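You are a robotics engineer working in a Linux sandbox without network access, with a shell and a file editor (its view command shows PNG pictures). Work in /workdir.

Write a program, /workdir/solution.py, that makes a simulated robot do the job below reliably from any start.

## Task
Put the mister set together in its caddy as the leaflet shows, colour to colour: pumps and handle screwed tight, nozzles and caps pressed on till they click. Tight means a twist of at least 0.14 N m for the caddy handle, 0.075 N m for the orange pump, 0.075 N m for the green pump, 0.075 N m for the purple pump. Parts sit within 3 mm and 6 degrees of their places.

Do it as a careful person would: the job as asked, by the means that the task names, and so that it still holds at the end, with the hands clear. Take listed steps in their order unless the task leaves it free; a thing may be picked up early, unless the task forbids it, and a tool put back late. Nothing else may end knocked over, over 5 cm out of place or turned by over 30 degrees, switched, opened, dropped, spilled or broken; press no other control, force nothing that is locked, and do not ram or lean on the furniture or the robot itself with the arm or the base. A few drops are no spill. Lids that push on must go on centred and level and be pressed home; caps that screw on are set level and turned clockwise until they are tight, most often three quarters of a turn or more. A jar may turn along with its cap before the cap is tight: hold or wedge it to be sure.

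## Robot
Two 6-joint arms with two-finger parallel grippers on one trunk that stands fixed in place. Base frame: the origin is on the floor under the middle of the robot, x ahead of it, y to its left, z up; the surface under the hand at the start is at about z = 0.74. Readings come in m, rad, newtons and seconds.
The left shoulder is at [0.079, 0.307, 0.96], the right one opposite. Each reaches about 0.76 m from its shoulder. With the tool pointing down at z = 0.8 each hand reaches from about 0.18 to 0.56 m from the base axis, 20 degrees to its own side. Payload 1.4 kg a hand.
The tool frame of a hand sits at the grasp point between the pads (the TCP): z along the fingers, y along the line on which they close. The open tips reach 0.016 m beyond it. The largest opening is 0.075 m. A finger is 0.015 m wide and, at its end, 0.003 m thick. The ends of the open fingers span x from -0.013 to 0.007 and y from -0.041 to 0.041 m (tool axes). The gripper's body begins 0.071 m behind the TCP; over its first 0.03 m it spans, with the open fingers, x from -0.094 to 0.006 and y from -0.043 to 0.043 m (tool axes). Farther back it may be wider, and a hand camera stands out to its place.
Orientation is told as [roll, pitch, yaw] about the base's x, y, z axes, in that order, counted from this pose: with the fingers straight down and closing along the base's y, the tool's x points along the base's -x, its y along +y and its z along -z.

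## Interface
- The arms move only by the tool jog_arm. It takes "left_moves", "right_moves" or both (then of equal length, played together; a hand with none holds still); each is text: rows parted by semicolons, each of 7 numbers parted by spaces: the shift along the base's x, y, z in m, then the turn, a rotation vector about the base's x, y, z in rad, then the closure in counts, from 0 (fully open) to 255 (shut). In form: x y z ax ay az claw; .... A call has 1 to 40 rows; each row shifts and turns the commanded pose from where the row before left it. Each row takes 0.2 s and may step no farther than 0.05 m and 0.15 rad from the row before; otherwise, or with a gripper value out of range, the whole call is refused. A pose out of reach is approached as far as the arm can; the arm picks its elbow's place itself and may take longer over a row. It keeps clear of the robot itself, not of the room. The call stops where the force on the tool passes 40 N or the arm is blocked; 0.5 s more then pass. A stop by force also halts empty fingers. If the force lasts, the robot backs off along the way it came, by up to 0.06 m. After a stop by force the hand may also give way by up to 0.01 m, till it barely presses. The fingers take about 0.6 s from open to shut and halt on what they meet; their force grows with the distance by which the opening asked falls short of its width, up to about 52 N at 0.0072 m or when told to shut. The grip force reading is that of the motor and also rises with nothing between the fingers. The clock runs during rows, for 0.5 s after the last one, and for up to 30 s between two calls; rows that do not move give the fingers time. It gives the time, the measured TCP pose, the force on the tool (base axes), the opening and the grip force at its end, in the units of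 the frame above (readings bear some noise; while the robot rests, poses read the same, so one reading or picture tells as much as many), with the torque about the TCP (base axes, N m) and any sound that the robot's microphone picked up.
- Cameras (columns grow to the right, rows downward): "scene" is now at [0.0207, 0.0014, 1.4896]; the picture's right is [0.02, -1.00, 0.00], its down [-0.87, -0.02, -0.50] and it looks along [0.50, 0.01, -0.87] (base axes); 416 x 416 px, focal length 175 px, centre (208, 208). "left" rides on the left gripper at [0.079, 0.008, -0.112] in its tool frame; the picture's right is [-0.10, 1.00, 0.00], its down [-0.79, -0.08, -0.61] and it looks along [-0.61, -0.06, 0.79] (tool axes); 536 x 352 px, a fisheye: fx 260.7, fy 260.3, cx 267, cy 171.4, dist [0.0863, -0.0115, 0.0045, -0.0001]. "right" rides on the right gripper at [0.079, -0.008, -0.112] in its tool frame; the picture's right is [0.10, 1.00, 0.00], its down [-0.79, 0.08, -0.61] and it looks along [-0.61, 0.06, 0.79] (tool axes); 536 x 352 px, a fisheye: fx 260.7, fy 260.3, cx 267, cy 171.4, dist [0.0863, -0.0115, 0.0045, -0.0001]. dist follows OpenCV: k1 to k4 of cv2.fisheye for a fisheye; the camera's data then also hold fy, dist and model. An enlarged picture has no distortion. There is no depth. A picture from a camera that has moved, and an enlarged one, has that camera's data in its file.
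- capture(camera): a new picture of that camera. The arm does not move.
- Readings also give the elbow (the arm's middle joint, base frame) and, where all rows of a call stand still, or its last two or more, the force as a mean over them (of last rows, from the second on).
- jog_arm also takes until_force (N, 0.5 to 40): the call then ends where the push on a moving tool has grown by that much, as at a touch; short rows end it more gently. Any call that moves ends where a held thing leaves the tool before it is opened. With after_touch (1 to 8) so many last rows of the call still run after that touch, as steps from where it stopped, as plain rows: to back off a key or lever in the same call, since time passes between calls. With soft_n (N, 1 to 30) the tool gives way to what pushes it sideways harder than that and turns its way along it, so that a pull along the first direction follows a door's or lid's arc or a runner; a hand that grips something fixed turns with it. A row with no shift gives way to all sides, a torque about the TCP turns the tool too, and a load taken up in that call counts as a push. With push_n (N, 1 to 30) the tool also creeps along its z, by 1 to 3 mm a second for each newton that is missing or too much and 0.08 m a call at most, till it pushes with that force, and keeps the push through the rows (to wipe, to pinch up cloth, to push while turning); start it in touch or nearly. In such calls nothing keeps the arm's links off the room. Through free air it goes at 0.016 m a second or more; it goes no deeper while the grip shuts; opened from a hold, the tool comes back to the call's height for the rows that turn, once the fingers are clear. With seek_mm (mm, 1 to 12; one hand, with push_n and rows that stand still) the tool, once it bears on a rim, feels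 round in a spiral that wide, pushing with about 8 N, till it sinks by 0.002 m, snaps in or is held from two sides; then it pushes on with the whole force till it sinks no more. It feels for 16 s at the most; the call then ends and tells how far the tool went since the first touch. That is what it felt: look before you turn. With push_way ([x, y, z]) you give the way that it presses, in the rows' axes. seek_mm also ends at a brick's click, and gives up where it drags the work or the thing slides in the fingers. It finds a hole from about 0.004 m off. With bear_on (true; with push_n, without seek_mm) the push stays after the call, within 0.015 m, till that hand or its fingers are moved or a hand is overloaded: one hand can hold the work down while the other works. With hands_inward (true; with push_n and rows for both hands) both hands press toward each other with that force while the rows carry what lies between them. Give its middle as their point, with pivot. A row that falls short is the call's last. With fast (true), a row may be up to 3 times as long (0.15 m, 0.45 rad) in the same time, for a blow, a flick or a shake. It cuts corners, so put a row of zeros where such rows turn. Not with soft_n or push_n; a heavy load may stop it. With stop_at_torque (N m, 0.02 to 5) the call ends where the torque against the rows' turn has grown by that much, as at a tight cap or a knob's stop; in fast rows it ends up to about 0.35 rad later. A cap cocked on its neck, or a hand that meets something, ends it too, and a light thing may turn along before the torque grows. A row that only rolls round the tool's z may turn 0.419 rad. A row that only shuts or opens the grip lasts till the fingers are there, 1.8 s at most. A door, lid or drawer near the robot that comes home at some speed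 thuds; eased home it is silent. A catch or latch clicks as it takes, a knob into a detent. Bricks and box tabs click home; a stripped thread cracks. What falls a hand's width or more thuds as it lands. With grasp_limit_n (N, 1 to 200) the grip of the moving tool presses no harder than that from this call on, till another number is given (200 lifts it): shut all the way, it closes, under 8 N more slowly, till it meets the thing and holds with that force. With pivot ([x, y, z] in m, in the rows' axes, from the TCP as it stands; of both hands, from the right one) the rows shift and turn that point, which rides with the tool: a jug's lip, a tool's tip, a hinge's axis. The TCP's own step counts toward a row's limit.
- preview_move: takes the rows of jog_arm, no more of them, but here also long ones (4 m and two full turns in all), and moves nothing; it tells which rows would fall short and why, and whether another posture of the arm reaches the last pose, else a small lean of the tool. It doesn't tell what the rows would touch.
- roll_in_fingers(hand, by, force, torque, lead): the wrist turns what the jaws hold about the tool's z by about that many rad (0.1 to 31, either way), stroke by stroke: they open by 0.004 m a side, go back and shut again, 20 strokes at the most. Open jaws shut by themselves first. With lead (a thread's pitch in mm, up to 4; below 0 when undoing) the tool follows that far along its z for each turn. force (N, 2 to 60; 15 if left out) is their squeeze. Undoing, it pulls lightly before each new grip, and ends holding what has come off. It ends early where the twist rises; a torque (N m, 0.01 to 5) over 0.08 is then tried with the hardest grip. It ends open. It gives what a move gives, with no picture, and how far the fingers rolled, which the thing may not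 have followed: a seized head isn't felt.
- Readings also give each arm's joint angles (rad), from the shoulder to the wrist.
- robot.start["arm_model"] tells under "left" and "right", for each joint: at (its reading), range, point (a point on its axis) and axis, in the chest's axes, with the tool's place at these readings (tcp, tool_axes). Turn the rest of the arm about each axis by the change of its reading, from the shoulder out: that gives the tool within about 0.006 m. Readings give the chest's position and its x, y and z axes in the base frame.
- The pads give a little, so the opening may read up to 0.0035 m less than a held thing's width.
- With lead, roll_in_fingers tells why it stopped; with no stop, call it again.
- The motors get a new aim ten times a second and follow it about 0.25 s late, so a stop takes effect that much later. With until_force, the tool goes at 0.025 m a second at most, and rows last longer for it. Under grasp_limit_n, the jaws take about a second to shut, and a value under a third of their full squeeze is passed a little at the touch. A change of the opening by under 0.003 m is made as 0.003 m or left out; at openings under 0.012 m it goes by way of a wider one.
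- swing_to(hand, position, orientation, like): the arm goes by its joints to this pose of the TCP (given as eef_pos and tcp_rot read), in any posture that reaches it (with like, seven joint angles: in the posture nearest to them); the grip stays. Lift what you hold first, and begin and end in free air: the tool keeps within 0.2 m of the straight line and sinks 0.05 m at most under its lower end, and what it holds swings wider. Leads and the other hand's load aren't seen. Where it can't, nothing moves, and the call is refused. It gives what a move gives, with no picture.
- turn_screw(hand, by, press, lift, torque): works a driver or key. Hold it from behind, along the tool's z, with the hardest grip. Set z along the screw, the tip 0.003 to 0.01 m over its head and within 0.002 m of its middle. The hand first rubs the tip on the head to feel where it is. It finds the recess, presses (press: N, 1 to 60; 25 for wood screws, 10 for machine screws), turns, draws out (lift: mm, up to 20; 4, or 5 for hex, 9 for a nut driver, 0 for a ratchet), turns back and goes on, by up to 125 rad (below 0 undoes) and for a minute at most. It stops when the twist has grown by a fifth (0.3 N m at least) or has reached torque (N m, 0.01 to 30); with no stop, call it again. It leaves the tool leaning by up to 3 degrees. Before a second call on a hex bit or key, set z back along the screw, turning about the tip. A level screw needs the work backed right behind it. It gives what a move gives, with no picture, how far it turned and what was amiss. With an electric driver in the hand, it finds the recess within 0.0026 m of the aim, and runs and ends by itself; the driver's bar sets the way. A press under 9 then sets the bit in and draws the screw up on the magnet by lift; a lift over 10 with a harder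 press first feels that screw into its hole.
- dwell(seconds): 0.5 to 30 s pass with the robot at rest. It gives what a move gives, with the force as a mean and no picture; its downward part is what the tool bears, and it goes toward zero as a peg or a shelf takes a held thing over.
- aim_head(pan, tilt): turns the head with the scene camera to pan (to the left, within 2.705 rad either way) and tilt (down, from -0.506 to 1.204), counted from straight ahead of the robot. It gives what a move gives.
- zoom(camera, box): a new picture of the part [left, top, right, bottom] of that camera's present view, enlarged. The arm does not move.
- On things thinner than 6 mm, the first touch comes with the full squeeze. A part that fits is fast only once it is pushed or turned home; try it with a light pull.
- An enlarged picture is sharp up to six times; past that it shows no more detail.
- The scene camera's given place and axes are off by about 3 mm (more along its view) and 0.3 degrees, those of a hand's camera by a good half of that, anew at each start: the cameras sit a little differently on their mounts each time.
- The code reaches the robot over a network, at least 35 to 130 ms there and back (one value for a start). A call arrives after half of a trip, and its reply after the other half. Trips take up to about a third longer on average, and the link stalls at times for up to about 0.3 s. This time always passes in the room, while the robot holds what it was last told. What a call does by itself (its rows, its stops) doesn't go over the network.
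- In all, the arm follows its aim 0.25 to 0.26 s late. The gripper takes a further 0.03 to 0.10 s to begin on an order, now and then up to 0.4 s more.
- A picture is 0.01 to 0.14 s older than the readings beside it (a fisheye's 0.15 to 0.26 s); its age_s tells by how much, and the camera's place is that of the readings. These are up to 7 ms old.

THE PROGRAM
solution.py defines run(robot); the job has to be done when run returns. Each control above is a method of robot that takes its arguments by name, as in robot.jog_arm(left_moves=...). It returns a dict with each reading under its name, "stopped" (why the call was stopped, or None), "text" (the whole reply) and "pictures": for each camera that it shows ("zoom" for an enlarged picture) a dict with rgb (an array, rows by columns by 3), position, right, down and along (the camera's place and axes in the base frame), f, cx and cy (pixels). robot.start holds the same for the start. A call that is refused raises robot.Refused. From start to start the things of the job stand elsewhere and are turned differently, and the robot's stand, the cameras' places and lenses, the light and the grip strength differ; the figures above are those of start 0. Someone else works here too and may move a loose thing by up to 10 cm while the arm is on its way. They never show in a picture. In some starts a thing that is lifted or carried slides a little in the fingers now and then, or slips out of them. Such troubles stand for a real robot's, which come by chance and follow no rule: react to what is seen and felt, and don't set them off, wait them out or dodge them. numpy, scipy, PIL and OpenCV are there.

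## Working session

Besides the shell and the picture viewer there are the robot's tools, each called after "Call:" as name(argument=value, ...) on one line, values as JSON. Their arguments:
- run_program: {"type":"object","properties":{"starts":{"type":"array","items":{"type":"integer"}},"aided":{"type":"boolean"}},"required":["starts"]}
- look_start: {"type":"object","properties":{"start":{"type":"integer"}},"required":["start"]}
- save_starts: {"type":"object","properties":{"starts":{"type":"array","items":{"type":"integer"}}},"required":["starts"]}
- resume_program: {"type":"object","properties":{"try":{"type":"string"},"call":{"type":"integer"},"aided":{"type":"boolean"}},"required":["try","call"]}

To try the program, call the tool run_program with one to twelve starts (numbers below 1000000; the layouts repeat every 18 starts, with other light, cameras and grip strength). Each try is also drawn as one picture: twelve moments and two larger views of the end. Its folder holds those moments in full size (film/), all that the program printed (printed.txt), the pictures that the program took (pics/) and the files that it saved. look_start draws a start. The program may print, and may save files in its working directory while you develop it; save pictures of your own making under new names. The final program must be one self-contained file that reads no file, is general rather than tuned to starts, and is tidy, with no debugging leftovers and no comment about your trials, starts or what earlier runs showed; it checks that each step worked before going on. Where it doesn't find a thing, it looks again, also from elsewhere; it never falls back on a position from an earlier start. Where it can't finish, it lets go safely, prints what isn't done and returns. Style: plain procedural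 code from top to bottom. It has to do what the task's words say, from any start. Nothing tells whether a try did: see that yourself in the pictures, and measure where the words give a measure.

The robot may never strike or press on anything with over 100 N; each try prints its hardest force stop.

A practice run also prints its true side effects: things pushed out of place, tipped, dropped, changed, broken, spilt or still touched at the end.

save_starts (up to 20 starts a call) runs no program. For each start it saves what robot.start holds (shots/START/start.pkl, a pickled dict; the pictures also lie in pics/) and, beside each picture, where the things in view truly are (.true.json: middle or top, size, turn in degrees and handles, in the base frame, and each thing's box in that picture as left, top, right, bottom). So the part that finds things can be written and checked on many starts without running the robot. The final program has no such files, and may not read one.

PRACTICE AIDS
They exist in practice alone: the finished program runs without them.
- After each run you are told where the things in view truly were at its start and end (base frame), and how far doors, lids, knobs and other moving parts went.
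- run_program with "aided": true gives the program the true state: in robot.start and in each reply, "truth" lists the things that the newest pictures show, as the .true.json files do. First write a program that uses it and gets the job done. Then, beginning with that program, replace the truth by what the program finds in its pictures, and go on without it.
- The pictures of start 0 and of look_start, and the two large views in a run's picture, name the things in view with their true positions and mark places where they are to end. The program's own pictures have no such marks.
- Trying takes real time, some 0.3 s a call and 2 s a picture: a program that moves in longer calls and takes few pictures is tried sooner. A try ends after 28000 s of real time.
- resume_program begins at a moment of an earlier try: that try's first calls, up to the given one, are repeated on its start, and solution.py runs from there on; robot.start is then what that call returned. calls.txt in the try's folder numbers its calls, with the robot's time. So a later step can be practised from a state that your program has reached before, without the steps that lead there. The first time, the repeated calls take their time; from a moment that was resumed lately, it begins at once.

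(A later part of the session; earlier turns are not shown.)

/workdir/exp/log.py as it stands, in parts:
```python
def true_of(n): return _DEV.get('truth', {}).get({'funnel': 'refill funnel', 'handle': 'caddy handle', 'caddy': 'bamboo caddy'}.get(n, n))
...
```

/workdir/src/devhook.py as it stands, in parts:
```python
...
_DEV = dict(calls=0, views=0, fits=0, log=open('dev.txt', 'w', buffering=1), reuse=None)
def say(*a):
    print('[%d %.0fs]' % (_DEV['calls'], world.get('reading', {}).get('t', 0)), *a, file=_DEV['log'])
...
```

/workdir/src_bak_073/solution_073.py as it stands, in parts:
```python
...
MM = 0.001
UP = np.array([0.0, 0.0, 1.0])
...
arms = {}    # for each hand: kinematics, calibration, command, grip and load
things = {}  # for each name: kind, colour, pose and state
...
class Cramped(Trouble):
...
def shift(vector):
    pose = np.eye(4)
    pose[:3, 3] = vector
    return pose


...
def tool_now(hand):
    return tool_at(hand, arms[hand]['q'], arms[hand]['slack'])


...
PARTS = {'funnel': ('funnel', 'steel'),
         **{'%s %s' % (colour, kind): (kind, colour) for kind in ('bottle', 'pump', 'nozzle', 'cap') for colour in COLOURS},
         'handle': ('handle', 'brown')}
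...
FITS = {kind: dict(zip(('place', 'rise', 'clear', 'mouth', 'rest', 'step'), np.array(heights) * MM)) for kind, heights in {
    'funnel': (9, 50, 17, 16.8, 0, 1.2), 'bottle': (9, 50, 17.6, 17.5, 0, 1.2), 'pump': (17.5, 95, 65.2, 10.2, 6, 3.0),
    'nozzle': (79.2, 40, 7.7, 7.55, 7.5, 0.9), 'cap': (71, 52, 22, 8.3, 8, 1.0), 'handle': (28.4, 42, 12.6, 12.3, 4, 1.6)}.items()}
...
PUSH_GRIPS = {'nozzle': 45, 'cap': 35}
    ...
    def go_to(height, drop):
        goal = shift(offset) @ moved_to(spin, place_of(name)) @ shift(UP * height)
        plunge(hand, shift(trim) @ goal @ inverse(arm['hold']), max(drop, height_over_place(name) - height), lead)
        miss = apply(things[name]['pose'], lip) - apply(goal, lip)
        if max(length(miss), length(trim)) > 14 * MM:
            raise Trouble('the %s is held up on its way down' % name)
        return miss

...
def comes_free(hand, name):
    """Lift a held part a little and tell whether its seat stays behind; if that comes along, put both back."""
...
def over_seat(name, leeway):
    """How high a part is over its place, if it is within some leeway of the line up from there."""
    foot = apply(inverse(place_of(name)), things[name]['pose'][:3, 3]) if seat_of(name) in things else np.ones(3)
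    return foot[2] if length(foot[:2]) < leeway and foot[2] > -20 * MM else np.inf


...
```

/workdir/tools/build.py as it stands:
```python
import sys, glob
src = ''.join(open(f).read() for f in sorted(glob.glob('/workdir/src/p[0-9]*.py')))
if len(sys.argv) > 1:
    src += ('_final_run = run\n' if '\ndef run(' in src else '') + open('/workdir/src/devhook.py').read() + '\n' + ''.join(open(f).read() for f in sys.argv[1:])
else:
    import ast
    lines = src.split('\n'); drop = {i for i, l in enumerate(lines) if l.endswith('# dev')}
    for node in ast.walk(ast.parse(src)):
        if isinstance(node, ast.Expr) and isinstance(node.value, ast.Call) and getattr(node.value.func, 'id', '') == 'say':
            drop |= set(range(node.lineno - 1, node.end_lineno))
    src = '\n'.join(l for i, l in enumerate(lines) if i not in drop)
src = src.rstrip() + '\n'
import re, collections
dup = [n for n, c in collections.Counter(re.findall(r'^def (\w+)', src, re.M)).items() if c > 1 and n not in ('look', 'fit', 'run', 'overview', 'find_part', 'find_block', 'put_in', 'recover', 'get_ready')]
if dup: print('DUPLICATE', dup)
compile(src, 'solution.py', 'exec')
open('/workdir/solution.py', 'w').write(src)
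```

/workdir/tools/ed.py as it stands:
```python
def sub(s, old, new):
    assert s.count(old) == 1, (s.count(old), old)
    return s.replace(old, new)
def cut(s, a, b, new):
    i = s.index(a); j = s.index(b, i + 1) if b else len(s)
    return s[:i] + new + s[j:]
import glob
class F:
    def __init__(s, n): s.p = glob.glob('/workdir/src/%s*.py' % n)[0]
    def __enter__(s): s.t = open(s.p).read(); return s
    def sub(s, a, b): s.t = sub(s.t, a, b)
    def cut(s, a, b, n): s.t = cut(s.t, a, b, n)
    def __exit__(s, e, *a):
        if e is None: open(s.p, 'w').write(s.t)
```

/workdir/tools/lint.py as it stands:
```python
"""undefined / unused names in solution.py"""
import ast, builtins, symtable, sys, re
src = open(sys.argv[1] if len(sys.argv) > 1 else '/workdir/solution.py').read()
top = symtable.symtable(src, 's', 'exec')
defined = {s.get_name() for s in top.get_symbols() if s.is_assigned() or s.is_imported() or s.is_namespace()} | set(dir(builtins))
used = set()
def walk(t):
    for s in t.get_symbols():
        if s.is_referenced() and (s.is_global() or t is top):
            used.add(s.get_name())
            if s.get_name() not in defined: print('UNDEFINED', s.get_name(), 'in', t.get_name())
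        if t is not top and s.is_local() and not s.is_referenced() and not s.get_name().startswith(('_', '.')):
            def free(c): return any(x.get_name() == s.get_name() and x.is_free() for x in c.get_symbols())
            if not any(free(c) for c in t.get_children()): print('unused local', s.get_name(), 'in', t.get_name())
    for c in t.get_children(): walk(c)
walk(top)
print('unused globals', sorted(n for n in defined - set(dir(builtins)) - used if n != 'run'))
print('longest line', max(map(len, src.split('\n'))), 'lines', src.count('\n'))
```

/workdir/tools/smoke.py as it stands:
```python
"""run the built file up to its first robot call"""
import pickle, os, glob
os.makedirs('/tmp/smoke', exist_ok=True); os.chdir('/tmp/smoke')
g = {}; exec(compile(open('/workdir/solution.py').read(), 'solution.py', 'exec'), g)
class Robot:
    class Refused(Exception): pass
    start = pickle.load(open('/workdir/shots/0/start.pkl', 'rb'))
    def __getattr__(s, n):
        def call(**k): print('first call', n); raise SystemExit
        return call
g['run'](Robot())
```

```bash
cd /workdir && ls runs/073_start278/pics | sed -n 1,3p; ls runs/073_start278/pics | grep -E "^7(3|4|5)[0-9]" | grep png; cat tools/sheet.py; cat src/devhook.py; cat exp/log.py exp/full.py
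```

```text
000_left.json
000_left.png
000_right.json
732_zoom.png
735_zoom.png
736_zoom.png
739_zoom.png
745_zoom.png
747_zoom.png
748_zoom.png
749_zoom.png
750_zoom.png
751_zoom.png
752_zoom.png
753_zoom.png
754_zoom.png
755_zoom.png
756_zoom.png
759_zoom.png
"""sheet.py RUN first last [cols] : contact sheet of the hand-camera zooms of a run"""
import sys, glob, json, os, cv2, numpy as np
run, a, b = sys.argv[1], int(sys.argv[2]), int(sys.argv[3]); cols = int(sys.argv[4]) if len(sys.argv) > 4 else 6
ims = []
for f in sorted(glob.glob('/workdir/runs/%s/pics/*_zoom.png' % run), key=lambda f: int(os.path.basename(f).split('_')[0])):
    k = int(os.path.basename(f).split('_')[0])
    if a <= k <= b and json.load(open(f[:-3] + 'json'))['position'][2] < 1.35:
        im = cv2.resize(cv2.imread(f), (1440 // cols,) * 2, interpolation=cv2.INTER_AREA)
        cv2.putText(im, str(k), (3, 16), 0, .55, (0, 255, 255), 2); ims.append(im)
print(len(ims))
ims += [0 * ims[0]] * (-len(ims) % cols)
cv2.imwrite('/workdir/tmp/sheet.png', np.vstack([np.hstack(ims[i:i + cols]) for i in range(0, len(ims), cols)]))

# ================= dev hooks (never in the final file)
import pickle as _pickle, time as _time, os as _os, traceback as _tb
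np.set_printoptions(linewidth=200, suppress=True, precision=2)
_DEV = dict(calls=0, views=0, fits=0, log=open('dev.txt', 'w', buffering=1), reuse=None)
def say(*a):
    print('[%d %.0fs]' % (_DEV['calls'], world.get('reading', {}).get('t', 0)), *a, file=_DEV['log'])
class _Counting:
    def __init__(s, robot): s.r = robot; s.start = robot.start; s.Refused = robot.Refused
    def __getattr__(s, name):
        def call(**k):
            _DEV['calls'] += 1
            r = getattr(s.r, name)(**k)
            extra = [l for l in r.get('text', '').split('\n') if l and not l.startswith(('left_', 'right_', 'chest', 'head', 't:', 'taken', 'truth', 'stops so far')) and 'joints allow' not in l and 'times; it has' not in l]
            if extra: say('  ROBOT', name, extra)
            if 'truth' in r: _DEV.setdefault('truth', {}).update({t['name']: t for t in r['truth']})
            return r
        return call
_look0, _fit0, _overview0, _find_part0, _find_block0 = look, fit, overview, find_part, find_block
def _keep(view):
    _DEV['views'] += 1; view['n'] = _DEV['views']
    _os.makedirs('v', exist_ok=True)
    _pickle.dump(dict(view={k: v for k, v in view.items() if k not in ('shades', 'smooth', 'blurred', 'tints', 'draw')}, arms=arms, things=things, table=world['table'], truth=_DEV.get('truth', {}),
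                      world={k: v for k, v in world.items() if k not in ('robot', 'lens', 'reading', 'sightings', 'ways', 'trouble')}), open('v/%03d.pkl' % view['n'], 'wb'))
    cv2.imwrite('v/%03d.jpg' % view['n'], view['rgb'][..., ::-1])
    return view
def look(camera, point, radius): return _keep(_look0(camera, point, radius))
def overview(): return _keep(_overview0())
def _draw(view, pieces, pose, share, others):
    im = view.setdefault('draw', np.clip(view['rgb'][..., ::-1] * 1.15, 0, 255).astype(np.uint8))
    P, T = visible_lines(view, pieces, pose, others)
    if len(P):
        for u in project(view, apply(pose, P)): cv2.circle(im, (int(round(u[0])), int(round(u[1]))), 1, (0, 255, 255) if share > .6 else (0, 0, 255), -1)
    cv2.imwrite('v/%03d.jpg' % view['n'], im)
    return len(P)
def fit(view, pieces, pose, frame, spread, reach, others=(), *more):
    out = _fit0(view, pieces, pose, frame, spread, reach, others, *more)
    if not _DEV.get('quiet'):
        n = _draw(view, pieces, out[0], out[1], others)
        d = six_of(inverse(frame) @ out[0] @ inverse(pose) @ frame)
        say('  fit v%d' % view['n'], view['camera'][0], '+'.join(p[0] for p in pieces), '%.2f n%d' % (out[1], n), (d[:3] * 1000).round(1), np.degrees(d[3:]).round(1))
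    return out
def find_part(view, name, poses):
    _DEV['quiet'] = True; out = _find_part0(view, name, poses); _DEV['quiet'] = False
    if out[0] > .55: _draw(view, [(PARTS[name][0], np.eye(4))], out[1], out[0], others_than(name))
    if out[0] > .3: say('   try v%d' % view['n'], name, '%.2f' % out[0])
    return out
def find_block(view, kind, spots, yaws):
    _DEV['quiet'] = True; out = _find_block0(view, kind, spots, yaws); _DEV['quiet'] = False
    return out
def checkpoint(name):
    _pickle.dump(dict(world={k: v for k, v in world.items() if k not in ('robot', 'trouble')}, arms=arms, things=things, calls=_DEV['calls'], views=_DEV['views'], truth=_DEV.get('truth', {})), open('cp_%s.pkl' % name, 'wb'))
    say('CHECKPOINT', name, 'call', _DEV['calls'])
def restore(robot, path):
    d = _pickle.load(open('/workdir/runs/' + path, 'rb'))
    for store, key in ((world, 'world'), (arms, 'arms'), (things, 'things')): store.clear(); store.update(d[key])
    world['robot'] = robot; _DEV['calls'] = d['calls']; _DEV['views'] = d['views']; _DEV['truth'] = d['truth']
def run(robot):
    t0 = _time.process_time()
    try:
        experiment(_Counting(robot))
    except Exception:
        say(_tb.format_exc()); print(_tb.format_exc()[-600:])
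    say('END cpu %.0f' % (_time.process_time() - t0))
    checkpoint('end')
def twist_of(reading, hand, axis):
    lever = np.array(reading[hand + '_eef_pos']) - axis
    return (np.array(reading[hand + '_moment']) + np.cross(lever, reading[hand + '_ft_force']))[2]
def true_of(n): return _DEV.get('truth', {}).get({'funnel': 'refill funnel', 'handle': 'caddy handle', 'caddy': 'bamboo caddy'}.get(n, n))
_put_in0 = put_in
def put_in(name):
    if is_set(name): return
    checkpoint('%s_%d' % (name.replace(' ', '_'), _DEV['calls']))
    _put_in0(name)
    t, c = true_of(name), true_of('caddy')
    say('DONE', name, t and c and ((np.array(t['centre']) - c['centre']) * 1000, t['tilt'], c['centre'], c['yaw']), 'cpu %.0f' % _time.process_time())
_recover0 = recover
def recover():
    _DEV['troubles'] = _DEV.get('troubles', 0) + 1
    if _DEV['troubles'] > _DEV.get('max troubles', 8): raise RuntimeError('too many troubles')
    _recover0()
_get_ready0 = get_ready
def get_ready():
    _get_ready0(); checkpoint('ready')
_take_reading0 = take_reading
def take_reading(reading):
    for top, base in [('%s pump' % c, '%s bottle' % c) for c in ('orange', 'green', 'purple')] + [('handle', 'caddy')]:
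        now = {t['name'] for t in reading.get('truth', [])}
        a, b = true_of(top), true_of(base)
        if a and b and a['name'] in now and b['name'] in now and top in things and things[top]['state'] == 'started':
            rel, old = a['yaw'] - b['yaw'], _DEV.get('rel ' + top)
            if old is not None and (rel - old) % 360:
                _DEV.setdefault('rels', []).append(int((rel - old + 180) % 360 - 180))
            _DEV['rel ' + top] = rel
    return _take_reading0(reading)
_screw0 = screw
def screw(name):
    _DEV['rels'] = []
    _screw0(name)
    say('  REL', name, _DEV['rels'])
def experiment(robot):
    _DEV['max troubles'] = 8
    _final_run(robot)
```

```bash
cd /workdir && grep -n "def plunge" -A32 src/p*.py | cut -d- -f3- | cut -c1-170; grep -n "def sink" -A22 src/p*.py | cut -d- -f3- | cut -c1-170;  grep -n "def lead_down" -A14 src/p*.py | cut -d- -f3- | cut -c1-170; grep -n "def refit_load" -A50 src/p8*.py | cut -d- -f2- | cut -c1-170
```

```text
src/p2_motion.py:144:def plunge(hand, goal, drop, lead):
    """Rise above a pose and come straight down to it without a halt, so that no joint sticks."""
    path = descent(hand, goal, drop)
    return send(hand, [path[0] - lead, path[0] - lead, path[0] + lead / 2, *(path[1:] + lead)])


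def bearing(hand, q, point, force):
    """By how much the command must lead the motor angles q for a point of the tool to bear down with a force."""
    tool = tool_at(hand, q)
    torque = jacobian(*chain(arms[hand], q)[1:], tool[..., :3, :3] @ point + tool[..., :3, 3])[..., :3] @ (-UP * force)
    return torque * (1 / STIFFNESS + arms[hand]['errors'][6:12])


def sink(hand, depth, point, force):
    """Go on straight down from where the command stands, then bear down with a force at a point of the tool."""
    arm = arms[hand]
    start = tool_now(hand)
    depths = np.linspace(0, depth, int(abs(depth) / (2.5 * MM)) + 2)
    path = motor_angles(hand, np.array([shift(-UP * d) @ start for d in depths]))[0]
    aims = arm['aim'] + path[1:] - path[0]
    load = bearing(hand, path[-1], point, force)
    return send(hand, [*aims, *np.linspace(aims[-1], aims[-1] + load, int(force / 3) + 2)[1:]])


src/p2_motion.py:157:def sink(hand, depth, point, force):
    """Go on straight down from where the command stands, then bear down with a force at a point of the tool."""
    arm = arms[hand]
    start = tool_now(hand)
    depths = np.linspace(0, depth, int(abs(depth) / (2.5 * MM)) + 2)
    path = motor_angles(hand, np.array([shift(-UP * d) @ start for d in depths]))[0]
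    aims = arm['aim'] + path[1:] - path[0]
    load = bearing(hand, path[-1], point, force)
    return send(hand, [*aims, *np.linspace(aims[-1], aims[-1] + load, int(force / 3) + 2)[1:]])


src/p2_motion.py:138:def lead_down(hand, goal):
    """By how much the command must lead the joints against their friction on the way down to a pose."""
    path = descent(hand, goal, 12 * MM)
    return FRICTION_BAND * np.clip((path[-1] - path[0]) / 0.004, -1, 1) * [0, 1, 1, 1, 0, 0]


def plunge(hand, goal, drop, lead):
    """Rise above a pose and come straight down to it without a halt, so that no joint sticks."""
    path = descent(hand, goal, drop)
    return send(hand, [path[0] - lead, path[0] - lead, path[0] + lead / 2, *(path[1:] + lead)])


def bearing(hand, q, point, force):
    """By how much the command must lead the motor angles q for a point of the tool to bear down with a force."""
    tool = tool_at(hand, q)
305:def refit_load(hand, view):
    """Fit the held part's pose in the fingers to a picture, searching wider if it has slid or swung.

    Tells whether the picture bears that pose out.
    """
    arm = arms[hand]
    if not still_held(hand):
        raise Trouble('the %s has slipped out' % arm['load'])
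    thing, tool, others = things[arm['load']], tool_now(hand), others_than(*around(arm['load']))
    if out_of_sight(view, thing, others) or not shows_in(hand, thing['kind'], arm['hold'], arm['width']):
        return True
    pieces, roll = [(thing['kind'], np.eye(4))], 0.015 + 0.7 * abs(arm['hold'][1, 2]) * (abs(arm['hold'][1, 2]) > 0.08)
    frame = shift(apply(tool, PADS)) @ swing(level(heading(tool[:, 1])), tool[:3, 1]) @ turn(UP * (heading(tool[:, 1]) - np.pi / 2))
    pose, share, _ = fit(view, pieces, thing['pose'], frame, [0.7 * MM, 1 * MM, 1.5 * MM, roll, arm['swing'], roll], 3 * MM, others)
    needed = share + 0.13
    for angle, slide in itertools.product(SWINGS if share < 0.8 else (), (0, -10 * MM)):
        start = frame @ shift(UP * slide) @ turn([0, angle, 0]) @ inverse(frame) @ thing['pose']
        wide, wide_share, _ = fit(view, pieces, start, frame, [1.5 * MM, 1 * MM, 6 * MM, roll, 0.15, roll], 8 * MM, others)
        score = wide_share - 0.25 * angle_between(wide[:3, 2], thing['pose'][:3, 2])
        if score > needed and wide_share > 0.6 and colour_share(view, arm['load'], wide) > 0.4:
            pose, share, needed, arm['swing'] = wide, wide_share, score, LOOSE_SWING
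    if share > 0.45:
        arm['hold'] = squared(inverse(tool) @ pose)
        thing['pose'] = tool @ arm['hold']
    return share > 0.45


def check_load(hand, view):
    if not refit_load(hand, view):
        raise Trouble('the %s is not in the hand as it should be' % arms[hand]['load'])


def make_sure_of(name):
    if not look_closely(name):
        world['fallen'].add(name)
        raise Trouble('the %s is not where it seemed to be' % name)


def hover_at(name):
    """Bring a hand in front of a part and look at the part again. Gives the grasp, or nothing if it will no longer do."""
    if is_lying(things[name]['pose']) and not things[name].get('seen closely'):
        make_sure_of(name)
    thing = things[name]
    if (thing['kind'] in MOUTHS and name in world['fallen'] and thing['state'] == 'loose'
            and thing.get('way up', np.zeros(3)) @ thing['pose'][:3, 2] < 0.9):
        find_mouth(name)
    if thing['state'] != 'loose':
        thing['pose'] = moved_to(thing['pose'], place_of(name) @ shift(UP * height_over_place(name)))
    plan = plan_pick(name)
    hand, before = plan['hand'], thing['pose']
    take_turn(hand)
```

```bash
cd /workdir && cat runs/073_start277/printed.txt; ls runs/073_start277/film; tail -2 runs/073_start277/calls.txt
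```

```text
Trouble: the left camera does not find the caddy
The mister set is together.
00_0s.png
01_68s.png
02_125s.png
03_188s.png
04_297s.png
05_464s.png
06_721s.png
07_936s.png
08_1161s.png
09_1356s.png
10_1669s.png
11_1968s.png
1135 1962.2 s zoom
1136 1967.6 s jog_arm
```

```bash
cd /workdir && cat > solution.py <<'EOF'
import cv2, numpy as np
def run(robot):
    s = robot.start
    for k in ('t', 'left_eef_pos', 'left_tcp_rot', 'left_ft_force', 'left_gripper_width', 'right_eef_pos', 'stopped'):
        print(k, s.get(k))
    print([l for l in s['text'].split('\n') if not l.startswith(('left_', 'right_', 'chest', 'head', 'truth'))])
    r = robot.zoom(camera='left', box=[187, 110, 367, 290])
    cv2.imwrite('z_left.png', r['pictures']['zoom']['rgb'][..., ::-1])
    for t in r.get('truth', []):
        if 'green' in t['name'] or 'caddy' in t['name']: print(t['name'], t['centre'], t.get('tilt'))
    r = robot.zoom(camera='scene', box=[140, 140, 280, 280])
    cv2.imwrite('z_scene.png', r['pictures']['zoom']['rgb'][..., ::-1])
    for t in r.get('truth', []):
        if 'green' in t['name'] or 'caddy' in t['name']: print(t['name'], t['centre'], t.get('tilt'))
EOF
```

```text
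(no output)
```

Call:
resume_program(try="073_start278", call=687, aided=true)

```text
start 278: the program ran to its end; ended at 1248 s after 2 calls; force stops 0; side effects: nozzle green is still touched; picture: runs/074_start278/film.png
truly, at the start (base frame, m): bamboo caddy middle [0.525, 0.025, 0.76], turned -90.0 degrees; orange bottle middle [0.492, 0.398, 0.782], turned -18.0 degrees; green bottle middle [0.497, 0.251, 0.782], turned 122.0 degrees; purple bottle middle [0.385, 0.134, 0.782], turned 77.0 degrees; refill funnel middle [0.645, -0.251, 0.813], turned -172.0 degrees; caddy handle middle [0.431, 0.342, 0.812], turned -158.0 degrees; orange pump middle [0.442, -0.11, 0.753], turned -124.0 degrees; orange nozzle middle [0.402, -0.004, 0.747], turned -23.0 degrees; orange cap middle [0.368, 0.25, 0.754], turned -169.0 degrees; green pump middle [0.648, -0.014, 0.753], turned -147.0 degrees; green nozzle middle [0.406, -0.124, 0.747], turned 127.0 degrees; green cap middle [0.456, 0.174, 0.754], turned 70.0 degrees; purple pump middle [0.577, -0.133, 0.753], turned 77.0 degrees; purple nozzle middle [0.366, 0.021, 0.747], turned -107.0 degrees; purple cap middle [0.377, 0.321, 0.754], turned -8.0 degrees; pump holder middle [0.641, -0.225, 0.775], turned -82.0 degrees
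truly, at the end (base frame, m): bamboo caddy middle [0.525, 0.025, 0.76], turned -90.0 degrees; orange bottle middle [0.485, 0.065, 0.791], turned 140.0 degrees; green bottle middle [0.572, 0.061, 0.81], turned -101.0 degrees; purple bottle middle [0.564, -0.013, 0.791], turned -4.0 degrees; refill funnel middle [0.486, -0.013, 0.77], turned -150.0 degrees; caddy handle middle [0.431, 0.342, 0.812], turned -158.0 degrees; orange pump middle [0.485, 0.065, 0.81], turned 21.0 degrees; orange nozzle middle [0.402, -0.004, 0.747], turned -23.0 degrees; orange cap middle [0.368, 0.25, 0.754], turned -169.0 degrees; green pump middle [0.573, 0.061, 0.829], turned -46.0 degrees; green nozzle middle [0.575, 0.06, 0.878], turned 162.0 degrees; green cap middle [0.456, 0.174, 0.754], turned 70.0 degrees; purple pump middle [0.564, -0.013, 0.81], turned 133.0 degrees; purple nozzle middle [0.366, 0.021, 0.747], turned -107.0 degrees; purple cap middle [0.377, 0.321, 0.754], turned -8.0 degrees; mister leaflet middle [0.841, -0.002, 0.873], turned -97.0 degrees
truly, parts that move: pink mailer right front ear turns from 90 (shut) to 0 (open) degrees: -0 at the start, -0 to -0 on the way, -0 at the end
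t 1248.2
left_eef_pos [0.567, 0.052, 0.9055]
left_tcp_rot [-0.028, -0.676, -0.377]
left_ft_force [0.6, -1.0, 2.7]
left_gripper_width 0.0135
right_eef_pos [0.1017, -0.5441, 1.0336]
stopped None
['t: 1248.2', "left joints allow a turn about the tool's z of: [2.094, -1.92]"]
bamboo caddy [0.525, 0.025, 0.76] 0
green bottle [0.572, 0.061, 0.81] 3
caddy handle [0.431, 0.342, 0.812] 0
green pump [0.573, 0.061, 0.829] 3
green nozzle [0.575, 0.06, 0.878] 5
green cap [0.456, 0.174, 0.754] 0
bamboo caddy [0.525, 0.025, 0.76] 0
green bottle [0.572, 0.061, 0.81] 3
caddy handle [0.431, 0.342, 0.812] 0
green pump [0.573, 0.061, 0.829] 3
green nozzle [0.575, 0.06, 0.878] 5
green cap [0.456, 0.174, 0.754] 0
```

Call:
resume_program(try="073_start278", call=684, aided=true)

```text
start 278: the program ran to its end; ended at 1241 s after 2 calls; force stops 0; side effects: nozzle green is still touched; picture: runs/075_start278/film.png
truly, at the start (base frame, m): bamboo caddy middle [0.525, 0.025, 0.76], turned -90.0 degrees; orange bottle middle [0.492, 0.398, 0.782], turned -18.0 degrees; green bottle middle [0.497, 0.251, 0.782], turned 122.0 degrees; purple bottle middle [0.385, 0.134, 0.782], turned 77.0 degrees; refill funnel middle [0.645, -0.251, 0.813], turned -172.0 degrees; caddy handle middle [0.431, 0.342, 0.812], turned -158.0 degrees; orange pump middle [0.442, -0.11, 0.753], turned -124.0 degrees; orange nozzle middle [0.402, -0.004, 0.747], turned -23.0 degrees; orange cap middle [0.368, 0.25, 0.754], turned -169.0 degrees; green pump middle [0.648, -0.014, 0.753], turned -147.0 degrees; green nozzle middle [0.406, -0.124, 0.747], turned 127.0 degrees; green cap middle [0.456, 0.174, 0.754], turned 70.0 degrees; purple pump middle [0.577, -0.133, 0.753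], turned 77.0 degrees; purple nozzle middle [0.366, 0.021, 0.747], turned -107.0 degrees; purple cap middle [0.377, 0.321, 0.754], turned -8.0 degrees; pump holder middle [0.641, -0.225, 0.775], turned -82.0 degrees
truly, at the end (base frame, m): bamboo caddy middle [0.525, 0.025, 0.76], turned -90.0 degrees; orange bottle middle [0.485, 0.065, 0.791], turned 140.0 degrees; green bottle middle [0.564, 0.065, 0.791], turned -101.0 degrees; purple bottle middle [0.564, -0.013, 0.791], turned -4.0 degrees; refill funnel middle [0.486, -0.013, 0.77], turned -150.0 degrees; caddy handle middle [0.431, 0.342, 0.812], turned -158.0 degrees; orange pump middle [0.485, 0.065, 0.81], turned 21.0 degrees; orange nozzle middle [0.402, -0.004, 0.747], turned -23.0 degrees; orange cap middle [0.368, 0.25, 0.754], turned -169.0 degrees; green pump middle [0.564, 0.065, 0.81], turned -47.0 degrees; green nozzle middle [0.566, 0.064, 0.874], turned 162.0 degrees; green cap middle [0.456, 0.174, 0.754], turned 70.0 degrees; purple pump middle [0.564, -0.013, 0.81], turned 133.0 degrees; purple nozzle middle [0.366, 0.021, 0.747], turned -107.0 degrees; purple cap middle [0.377, 0.321, 0.754], turned -8.0 degrees; mister leaflet middle [0.841, -0.002, 0.873], turned -97.0 degrees
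truly, parts that move: pink mailer right front ear turns from 90 (shut) to 0 (open) degrees: -0 at the start, -0 to -0 on the way, -0 at the end
t 1241.0
left_eef_pos [0.5588, 0.0553, 0.9018]
left_tcp_rot [-0.018, -0.63, -0.384]
left_ft_force [-1.8, -0.5, 1.2]
left_gripper_width 0.0135
right_eef_pos [0.1018, -0.5444, 1.0335]
stopped None
['2.97 times; it has an f, cx and cy of its own']
bamboo caddy [0.525, 0.025, 0.76] 0
green bottle [0.564, 0.065, 0.791] 0
caddy handle [0.431, 0.342, 0.812] 0
green pump [0.564, 0.065, 0.81] 0
green nozzle [0.566, 0.064, 0.874] 0
green cap [0.456, 0.174, 0.754] 0
bamboo caddy [0.525, 0.025, 0.76] 0
green bottle [0.564, 0.065, 0.791] 0
caddy handle [0.431, 0.342, 0.812] 0
green pump [0.564, 0.065, 0.81] 0
green nozzle [0.566, 0.064, 0.874] 0
green cap [0.456, 0.174, 0.754] 0
```

Call:
resume_program(try="073_start278", call=685, aided=true)

```text
start 278: the program ran to its end; ended at 1244 s after 2 calls; force stops 0; side effects: nozzle green is still touched; picture: runs/076_start278/film.png
truly, at the start (base frame, m): bamboo caddy middle [0.525, 0.025, 0.76], turned -90.0 degrees; orange bottle middle [0.492, 0.398, 0.782], turned -18.0 degrees; green bottle middle [0.497, 0.251, 0.782], turned 122.0 degrees; purple bottle middle [0.385, 0.134, 0.782], turned 77.0 degrees; refill funnel middle [0.645, -0.251, 0.813], turned -172.0 degrees; caddy handle middle [0.431, 0.342, 0.812], turned -158.0 degrees; orange pump middle [0.442, -0.11, 0.753], turned -124.0 degrees; orange nozzle middle [0.402, -0.004, 0.747], turned -23.0 degrees; orange cap middle [0.368, 0.25, 0.754], turned -169.0 degrees; green pump middle [0.648, -0.014, 0.753], turned -147.0 degrees; green nozzle middle [0.406, -0.124, 0.747], turned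 127.0 degrees; green cap middle [0.456, 0.174, 0.754], turned 70.0 degrees; purple pump middle [0.577, -0.133, 0.753], turned 77.0 degrees; purple nozzle middle [0.366, 0.021, 0.747], turned -107.0 degrees; purple cap middle [0.377, 0.321, 0.754], turned -8.0 degrees; pump holder middle [0.641, -0.225, 0.775], turned -82.0 degrees
truly, at the end (base frame, m): bamboo caddy middle [0.525, 0.025, 0.76], turned -90.0 degrees; orange bottle middle [0.485, 0.065, 0.791], turned 140.0 degrees; green bottle middle [0.563, 0.065, 0.791], turned -101.0 degrees; purple bottle middle [0.564, -0.013, 0.791], turned -4.0 degrees; refill funnel middle [0.486, -0.013, 0.77], turned -150.0 degrees; orange pump middle [0.485, 0.065, 0.81], turned 21.0 degrees; orange nozzle middle [0.402, -0.004, 0.747], turned -23.0 degrees; orange cap middle [0.368, 0.25, 0.754], turned -169.0 degrees; green pump middle [0.563, 0.065, 0.81], turned -46.0 degrees; green nozzle middle [0.563, 0.065, 0.86], turned 162.0 degrees; green cap middle [0.456, 0.174, 0.754], turned 70.0 degrees; purple pump middle [0.564, -0.013, 0.81], turned 133.0 degrees; purple nozzle middle [0.366, 0.021, 0.747], turned -107.0 degrees; purple cap middle [0.377, 0.321, 0.754], turned -8.0 degrees; mister leaflet middle [0.841, -0.002, 0.873], turned -97.0 degrees; pump holder middle [0.635, -0.226, 0.775], turned -84.0 degrees
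t 1243.5
left_eef_pos [0.556, 0.0567, 0.8873]
left_tcp_rot [-0.021, -0.627, -0.382]
left_ft_force [-2.2, 0.2, -0.4]
left_gripper_width 0.0135
right_eef_pos [0.1016, -0.5441, 1.0336]
stopped None
['t: 1243.5', "left joints allow a turn about the tool's z of: [2.094, -1.92]"]
bamboo caddy [0.525, 0.025, 0.76] 0
green bottle [0.563, 0.065, 0.791] 0
green pump [0.563, 0.065, 0.81] 0
green nozzle [0.563, 0.065, 0.86] 2
green cap [0.456, 0.174, 0.754] 0
bamboo caddy [0.525, 0.025, 0.76] 0
green bottle [0.563, 0.065, 0.791] 0
green pump [0.563, 0.065, 0.81] 0
green nozzle [0.563, 0.065, 0.86] 2
green cap [0.456, 0.174, 0.754] 0
```

Call:
resume_program(try="073_start278", call=686, aided=true)

```text
start 278: the program ran to its end; ended at 1246 s after 2 calls; force stops 0; side effects: nozzle green is still touched; picture: runs/077_start278/film.png
truly, at the start (base frame, m): bamboo caddy middle [0.525, 0.025, 0.76], turned -90.0 degrees; orange bottle middle [0.492, 0.398, 0.782], turned -18.0 degrees; green bottle middle [0.497, 0.251, 0.782], turned 122.0 degrees; purple bottle middle [0.385, 0.134, 0.782], turned 77.0 degrees; refill funnel middle [0.645, -0.251, 0.813], turned -172.0 degrees; caddy handle middle [0.431, 0.342, 0.812], turned -158.0 degrees; orange pump middle [0.442, -0.11, 0.753], turned -124.0 degrees; orange nozzle middle [0.402, -0.004, 0.747], turned -23.0 degrees; orange cap middle [0.368, 0.25, 0.754], turned -169.0 degrees; green pump middle [0.648, -0.014, 0.753], turned -147.0 degrees; green nozzle middle [0.406, -0.124, 0.747], turned 127.0 degrees; green cap middle [0.456, 0.174, 0.754], turned 70.0 degrees; purple pump middle [0.577, -0.133, 0.753], turned 77.0 degrees; purple nozzle middle [0.366, 0.021, 0.747], turned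 -107.0 degrees; purple cap middle [0.377, 0.321, 0.754], turned -8.0 degrees; pump holder middle [0.641, -0.225, 0.775], turned -82.0 degrees
truly, at the end (base frame, m): bamboo caddy middle [0.525, 0.025, 0.76], turned -90.0 degrees; orange bottle middle [0.485, 0.065, 0.791], turned 140.0 degrees; green bottle middle [0.563, 0.065, 0.792], turned -101.0 degrees; purple bottle middle [0.564, -0.013, 0.791], turned -4.0 degrees; refill funnel middle [0.486, -0.013, 0.77], turned -150.0 degrees; orange pump middle [0.485, 0.065, 0.81], turned 21.0 degrees; orange nozzle middle [0.402, -0.004, 0.747], turned -23.0 degrees; orange cap middle [0.368, 0.25, 0.754], turned -169.0 degrees; green pump middle [0.562, 0.066, 0.811], turned -46.0 degrees; green nozzle middle [0.561, 0.067, 0.861], turned 162.0 degrees; green cap middle [0.456, 0.174, 0.754], turned 70.0 degrees; purple pump middle [0.564, -0.013, 0.81], turned 133.0 degrees; purple nozzle middle [0.366, 0.021, 0.747], turned -107.0 degrees; purple cap middle [0.377, 0.321, 0.754], turned -8.0 degrees; mister leaflet middle [0.841, -0.002, 0.873], turned -97.0 degrees; pump holder middle [0.635, -0.226, 0.775], turned -84.0 degrees
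t 1245.8
left_eef_pos [0.5548, 0.058, 0.8885]
left_tcp_rot [-0.022, -0.618, -0.38]
left_ft_force [0.4, -1.0, -0.3]
left_gripper_width 0.0135
right_eef_pos [0.1017, -0.5441, 1.0336]
stopped None
['t: 1245.8', "left joints allow a turn about the tool's z of: [2.094, -1.92]"]
bamboo caddy [0.525, 0.025, 0.76] 0
green bottle [0.563, 0.065, 0.792] 2
green pump [0.562, 0.066, 0.811] 2
green nozzle [0.561, 0.067, 0.861] 1
green cap [0.456, 0.174, 0.754] 0
bamboo caddy [0.525, 0.025, 0.76] 0
green bottle [0.563, 0.065, 0.792] 2
green pump [0.562, 0.066, 0.811] 2
green nozzle [0.561, 0.067, 0.861] 1
green cap [0.456, 0.174, 0.754] 0
```

```bash
cd /workdir && cp src_bak_073/solution_073.py solution.py
```

```text
(no output)
```

```bash
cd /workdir
cat > tmp/miss.py <<'EOF'
import glob, re, numpy as np, collections
out = collections.defaultdict(list)
for f in sorted(glob.glob('/workdir/runs/05[2378]*/dev.txt') + glob.glob('/workdir/runs/065*/dev.txt')):
    name = None
    for l in open(f):
        m = re.search(r'attempt (\w+ ?\w*) (\d+) corr', l)
        if m: name = m.group(1).split()[-1]; att = int(m.group(2))
        m = re.search(r'plunge to ([\d.-]+) miss \[([^\]]*)\]', l)
        if m and name in ('nozzle', 'cap'):
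            out[name, float(m.group(1))].append((float(m.group(1)) + float(m.group(2).split()[2]), f.split('/')[-2], l.split(']')[0]))
for k, v in sorted(out.items()):
    z = np.array([x[0] for x in v]); mouth = 7.55 if k[0] == 'nozzle' else 8.3
    print(k, len(z), np.percentile(z - mouth, [0, 1, 5, 50, 95, 100]).round(1), [(z - mouth < t).sum() for t in (0.5, 1, 1.5, 2, 2.5)])
    if k[1] > mouth: print('   ', [(round(x[0] - mouth, 1),) + x[1:] for x in sorted(v)[:6]])
EOF
python3 tmp/miss.py
```

```text
('cap', 6.8) 145 [-3.2 -2.7 -2.2 -1.2  0.6  3.3] [np.int64(136), np.int64(141), np.int64(144), np.int64(144), np.int64(144)]
('cap', 12.8) 416 [0.2 1.1 2.7 4.5 5.8 7.5] [np.int64(1), np.int64(4), np.int64(10), np.int64(14), np.int64(19)]
    [(0.2, '053_start187', '[882 1534s'), (0.6, '058_start205', '[830 1477s'), (0.9, '053_start188', '[849 1469s'), (1.0, '057_start195', '[910 1644s'), (1.1, '053_start188', '[813 1414s'), (1.2, '057_start199', '[764 1416s')]
('cap', 28.0) 145 [17.5 17.5 18.6 19.8 21.7 24.2] [np.int64(0), np.int64(0), np.int64(0), np.int64(0), np.int64(0)]
    [(17.5, '053_start177', '[759 1340s'), (17.5, '052_start169', '[828 1454s'), (17.6, '057_start198', '[825 1466s'), (17.9, '053_start180', '[854 1552s'), (18.2, '057_start196', '[801 1428s'), (18.2, '053_start187', '[879 1528s')]
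('cap', 35.0) 144 [22.2 22.4 24.8 26.4 27.7 28.6] [np.int64(0), np.int64(0), np.int64(0), np.int64(0), np.int64(0)]
    [(22.2, '058_start205', '[863 1518s'), (22.3, '058_start206', '[767 1351s'), (22.7, '065_start238', '[864 1555s'), (23.4, '058_start206', '[804 1405s'), (24.1, '058_start206', '[837 1448s'), (24.2, '052_start175', '[838 1459s')]
('nozzle', 6.0) 159 [-2.  -1.7 -1.1  0.5  1.5  1.9] [np.int64(81), np.int64(123), np.int64(149), np.int64(159), np.int64(159)]
('nozzle', 12.1) 480 [0.2 0.9 2.  4.5 5.9 8.1] [np.int64(2), np.int64(8), np.int64(15), np.int64(24), np.int64(33)]
    [(0.2, '057_start191', '[645 1164s'), (0.3, '058_start205', '[703 1288s'), (0.6, '058_start205', '[702 1286s'), (0.7, '053_start188', '[766 1359s'), (0.7, '052_start178', '[678 1275s'), (0.9, '057_start190', '[708 1287s')]
('nozzle', 13.7) 159 [ 3.4  4.8  5.1  6.2  8.7 13.3] [np.int64(0), np.int64(0), np.int64(0), np.int64(0), np.int64(0)]
    [(3.4, '052_start175', '[684 1245s'), (4.7, '058_start205', '[700 1284s'), (4.8, '057_start201', '[653 1245s'), (4.8, '058_start204', '[666 1177s'), (4.9, '058_start208', '[761 1414s'), (5.1, '057_start197', '[730 1420s')]
('nozzle', 20.7) 144 [ 7.8  9.4 11.1 13.2 14.5 15. ] [np.int64(0), np.int64(0), np.int64(0), np.int64(0), np.int64(0)]
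    [(7.8, '058_start206', '[624 1128s'), (9.4, '058_start205', '[657 1214s'), (9.5, '058_start208', '[674 1272s'), (10.9, '053_start188', '[666 1221s'), (11.0, '058_start211', '[679 1224s'), (11.0, '052_start170', '[694 1255s')]
```

View /workdir/runs/073_start277/film.png

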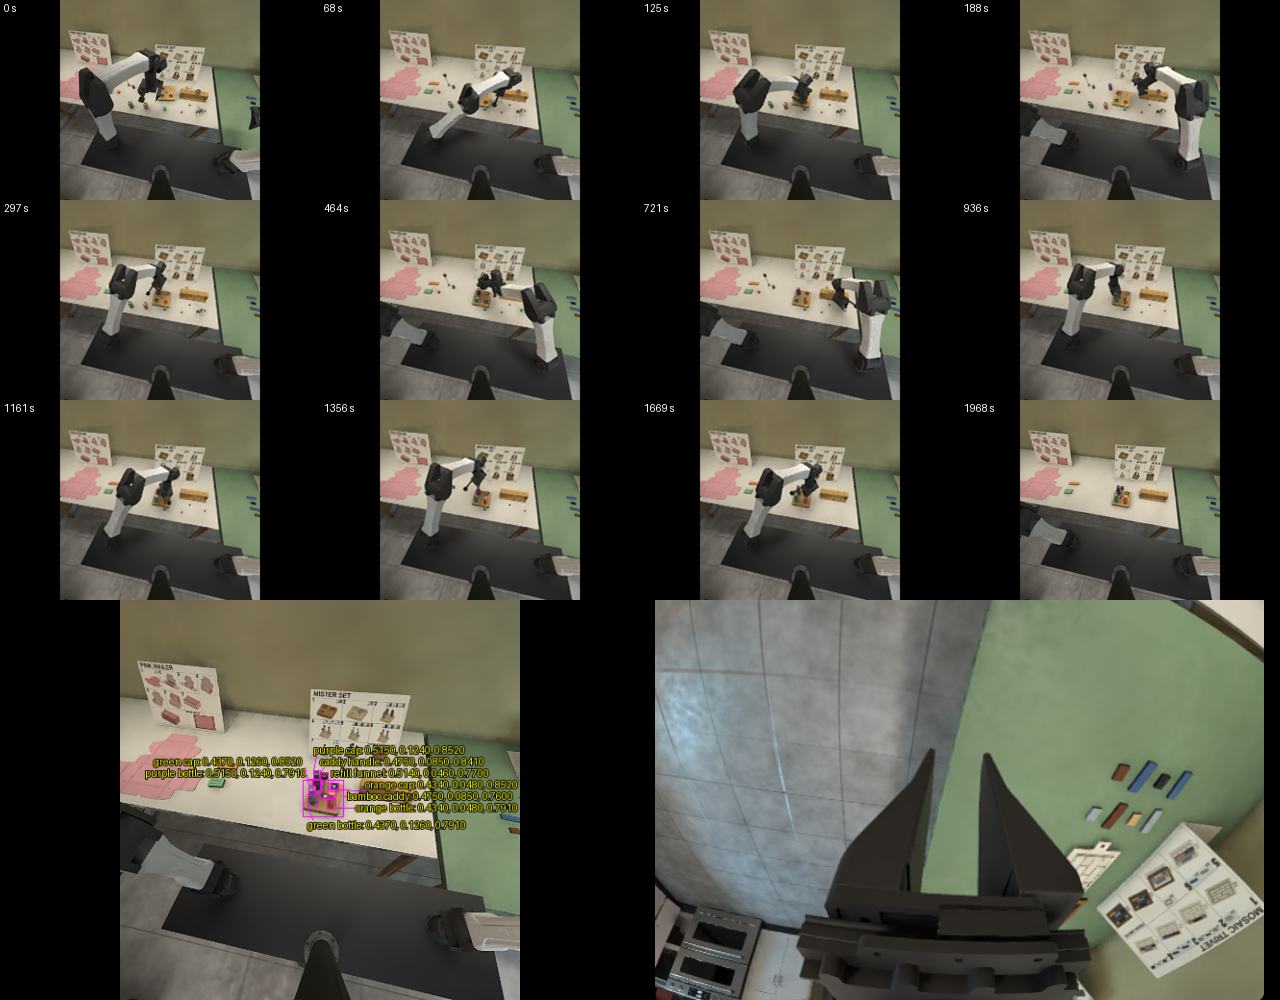

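```bash
cd /workdir && cat > tmp/e.py <<'EOF'
from ed import F
with F('p9') as f:
    f.sub('''    def go_to(height, drop):
        goal =''', '''    def go_to(height, drop):
        if is_caught(hand, name):
            return np.zeros(3)
        goal =''')
    f.sub('''def press_on(hand, name):''', '''def is_caught(hand, name):
    """Whether a held part may hold on to its seat. A nozzle or cap that has come near enough to touch is lifted to see."""
    arm, kind = arms[hand], things[name]['kind']
    if arm['touch'] is None and kind in PUSH_GRIPS and over_seat(name, 8 * MM) < FITS[kind]['mouth'] + 2 * MM:
        arm['touch'] = tool_now(hand)
        comes_free(hand, name)
        say('  CAUGHT?', name, arm['touch'] is not None)
    return arm['touch'] is not None


def press_on(hand, name):''')
    f.sub("    elif name and arm['touch'] is not None:\n", "    elif name and is_caught(hand, name):\n")
EOF
PYTHONPATH=tools python3 tmp/e.py
cat > exp/deep.py <<'EOF'
import sys as _sys
_plunge0 = plunge
def plunge(hand, goal, drop, lead):
    name, fr = arms[hand]['load'], _sys._getframe(1)
    if name and things[name]['kind'] in PUSH_GRIPS and fr.f_code.co_name == 'go_to' and abs(fr.f_locals['height'] - FITS[things[name]['kind']]['mouth'] - 4.5 * MM) < 1e-6:
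        n = _DEV['deep ' + name] = _DEV.get('deep ' + name, 0) + 1
        if n == (1 if 'green' in name else 2):
            say('  INJECT', name)
            goal = shift(-UP * 7 * MM) @ goal; drop += 7 * MM
    return _plunge0(hand, goal, drop, lead)
_seen0 = seen_on_seat
def seen_on_seat(hand, name, lifted=0.0):
    out = _seen0(hand, name, lifted)
    a, b, c = true_of(name), true_of(PARTS[name][1] + ' bottle'), true_of('caddy')
    if a and b and c: say('   TRUE lifted' if lifted else '   TRUE', (np.array(a['centre']) - b['centre']) * 1000, 'bottle up %.0f' % ((b['centre'][2] - c['centre'][2]) * 1000 - 31))
    return out
EOF
grep -n "touch" src/p*.py | grep -v "^src/p9" ; python3 tools/build.py exp/log.py exp/deep.py exp/full.py && python3 tools/lint.py | grep -v "unused local"; OMP_NUM_THREADS=1 python3 tools/smoke.py | tail -3
```

```text
src/p8_handling.py:391:                      swing=FIRM_SWING if standing else LOOSE_SWING, touch=None if thing['state'] == 'loose' else tool_now(hand))
src/p8_handling.py:417:    arm.update(load=None, touch=None)
DUPLICATE ['take_reading', 'plunge', 'seen_on_seat', 'screw']
unused globals ['restore']
longest line 235 lines 2751
first call jog_arm
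```

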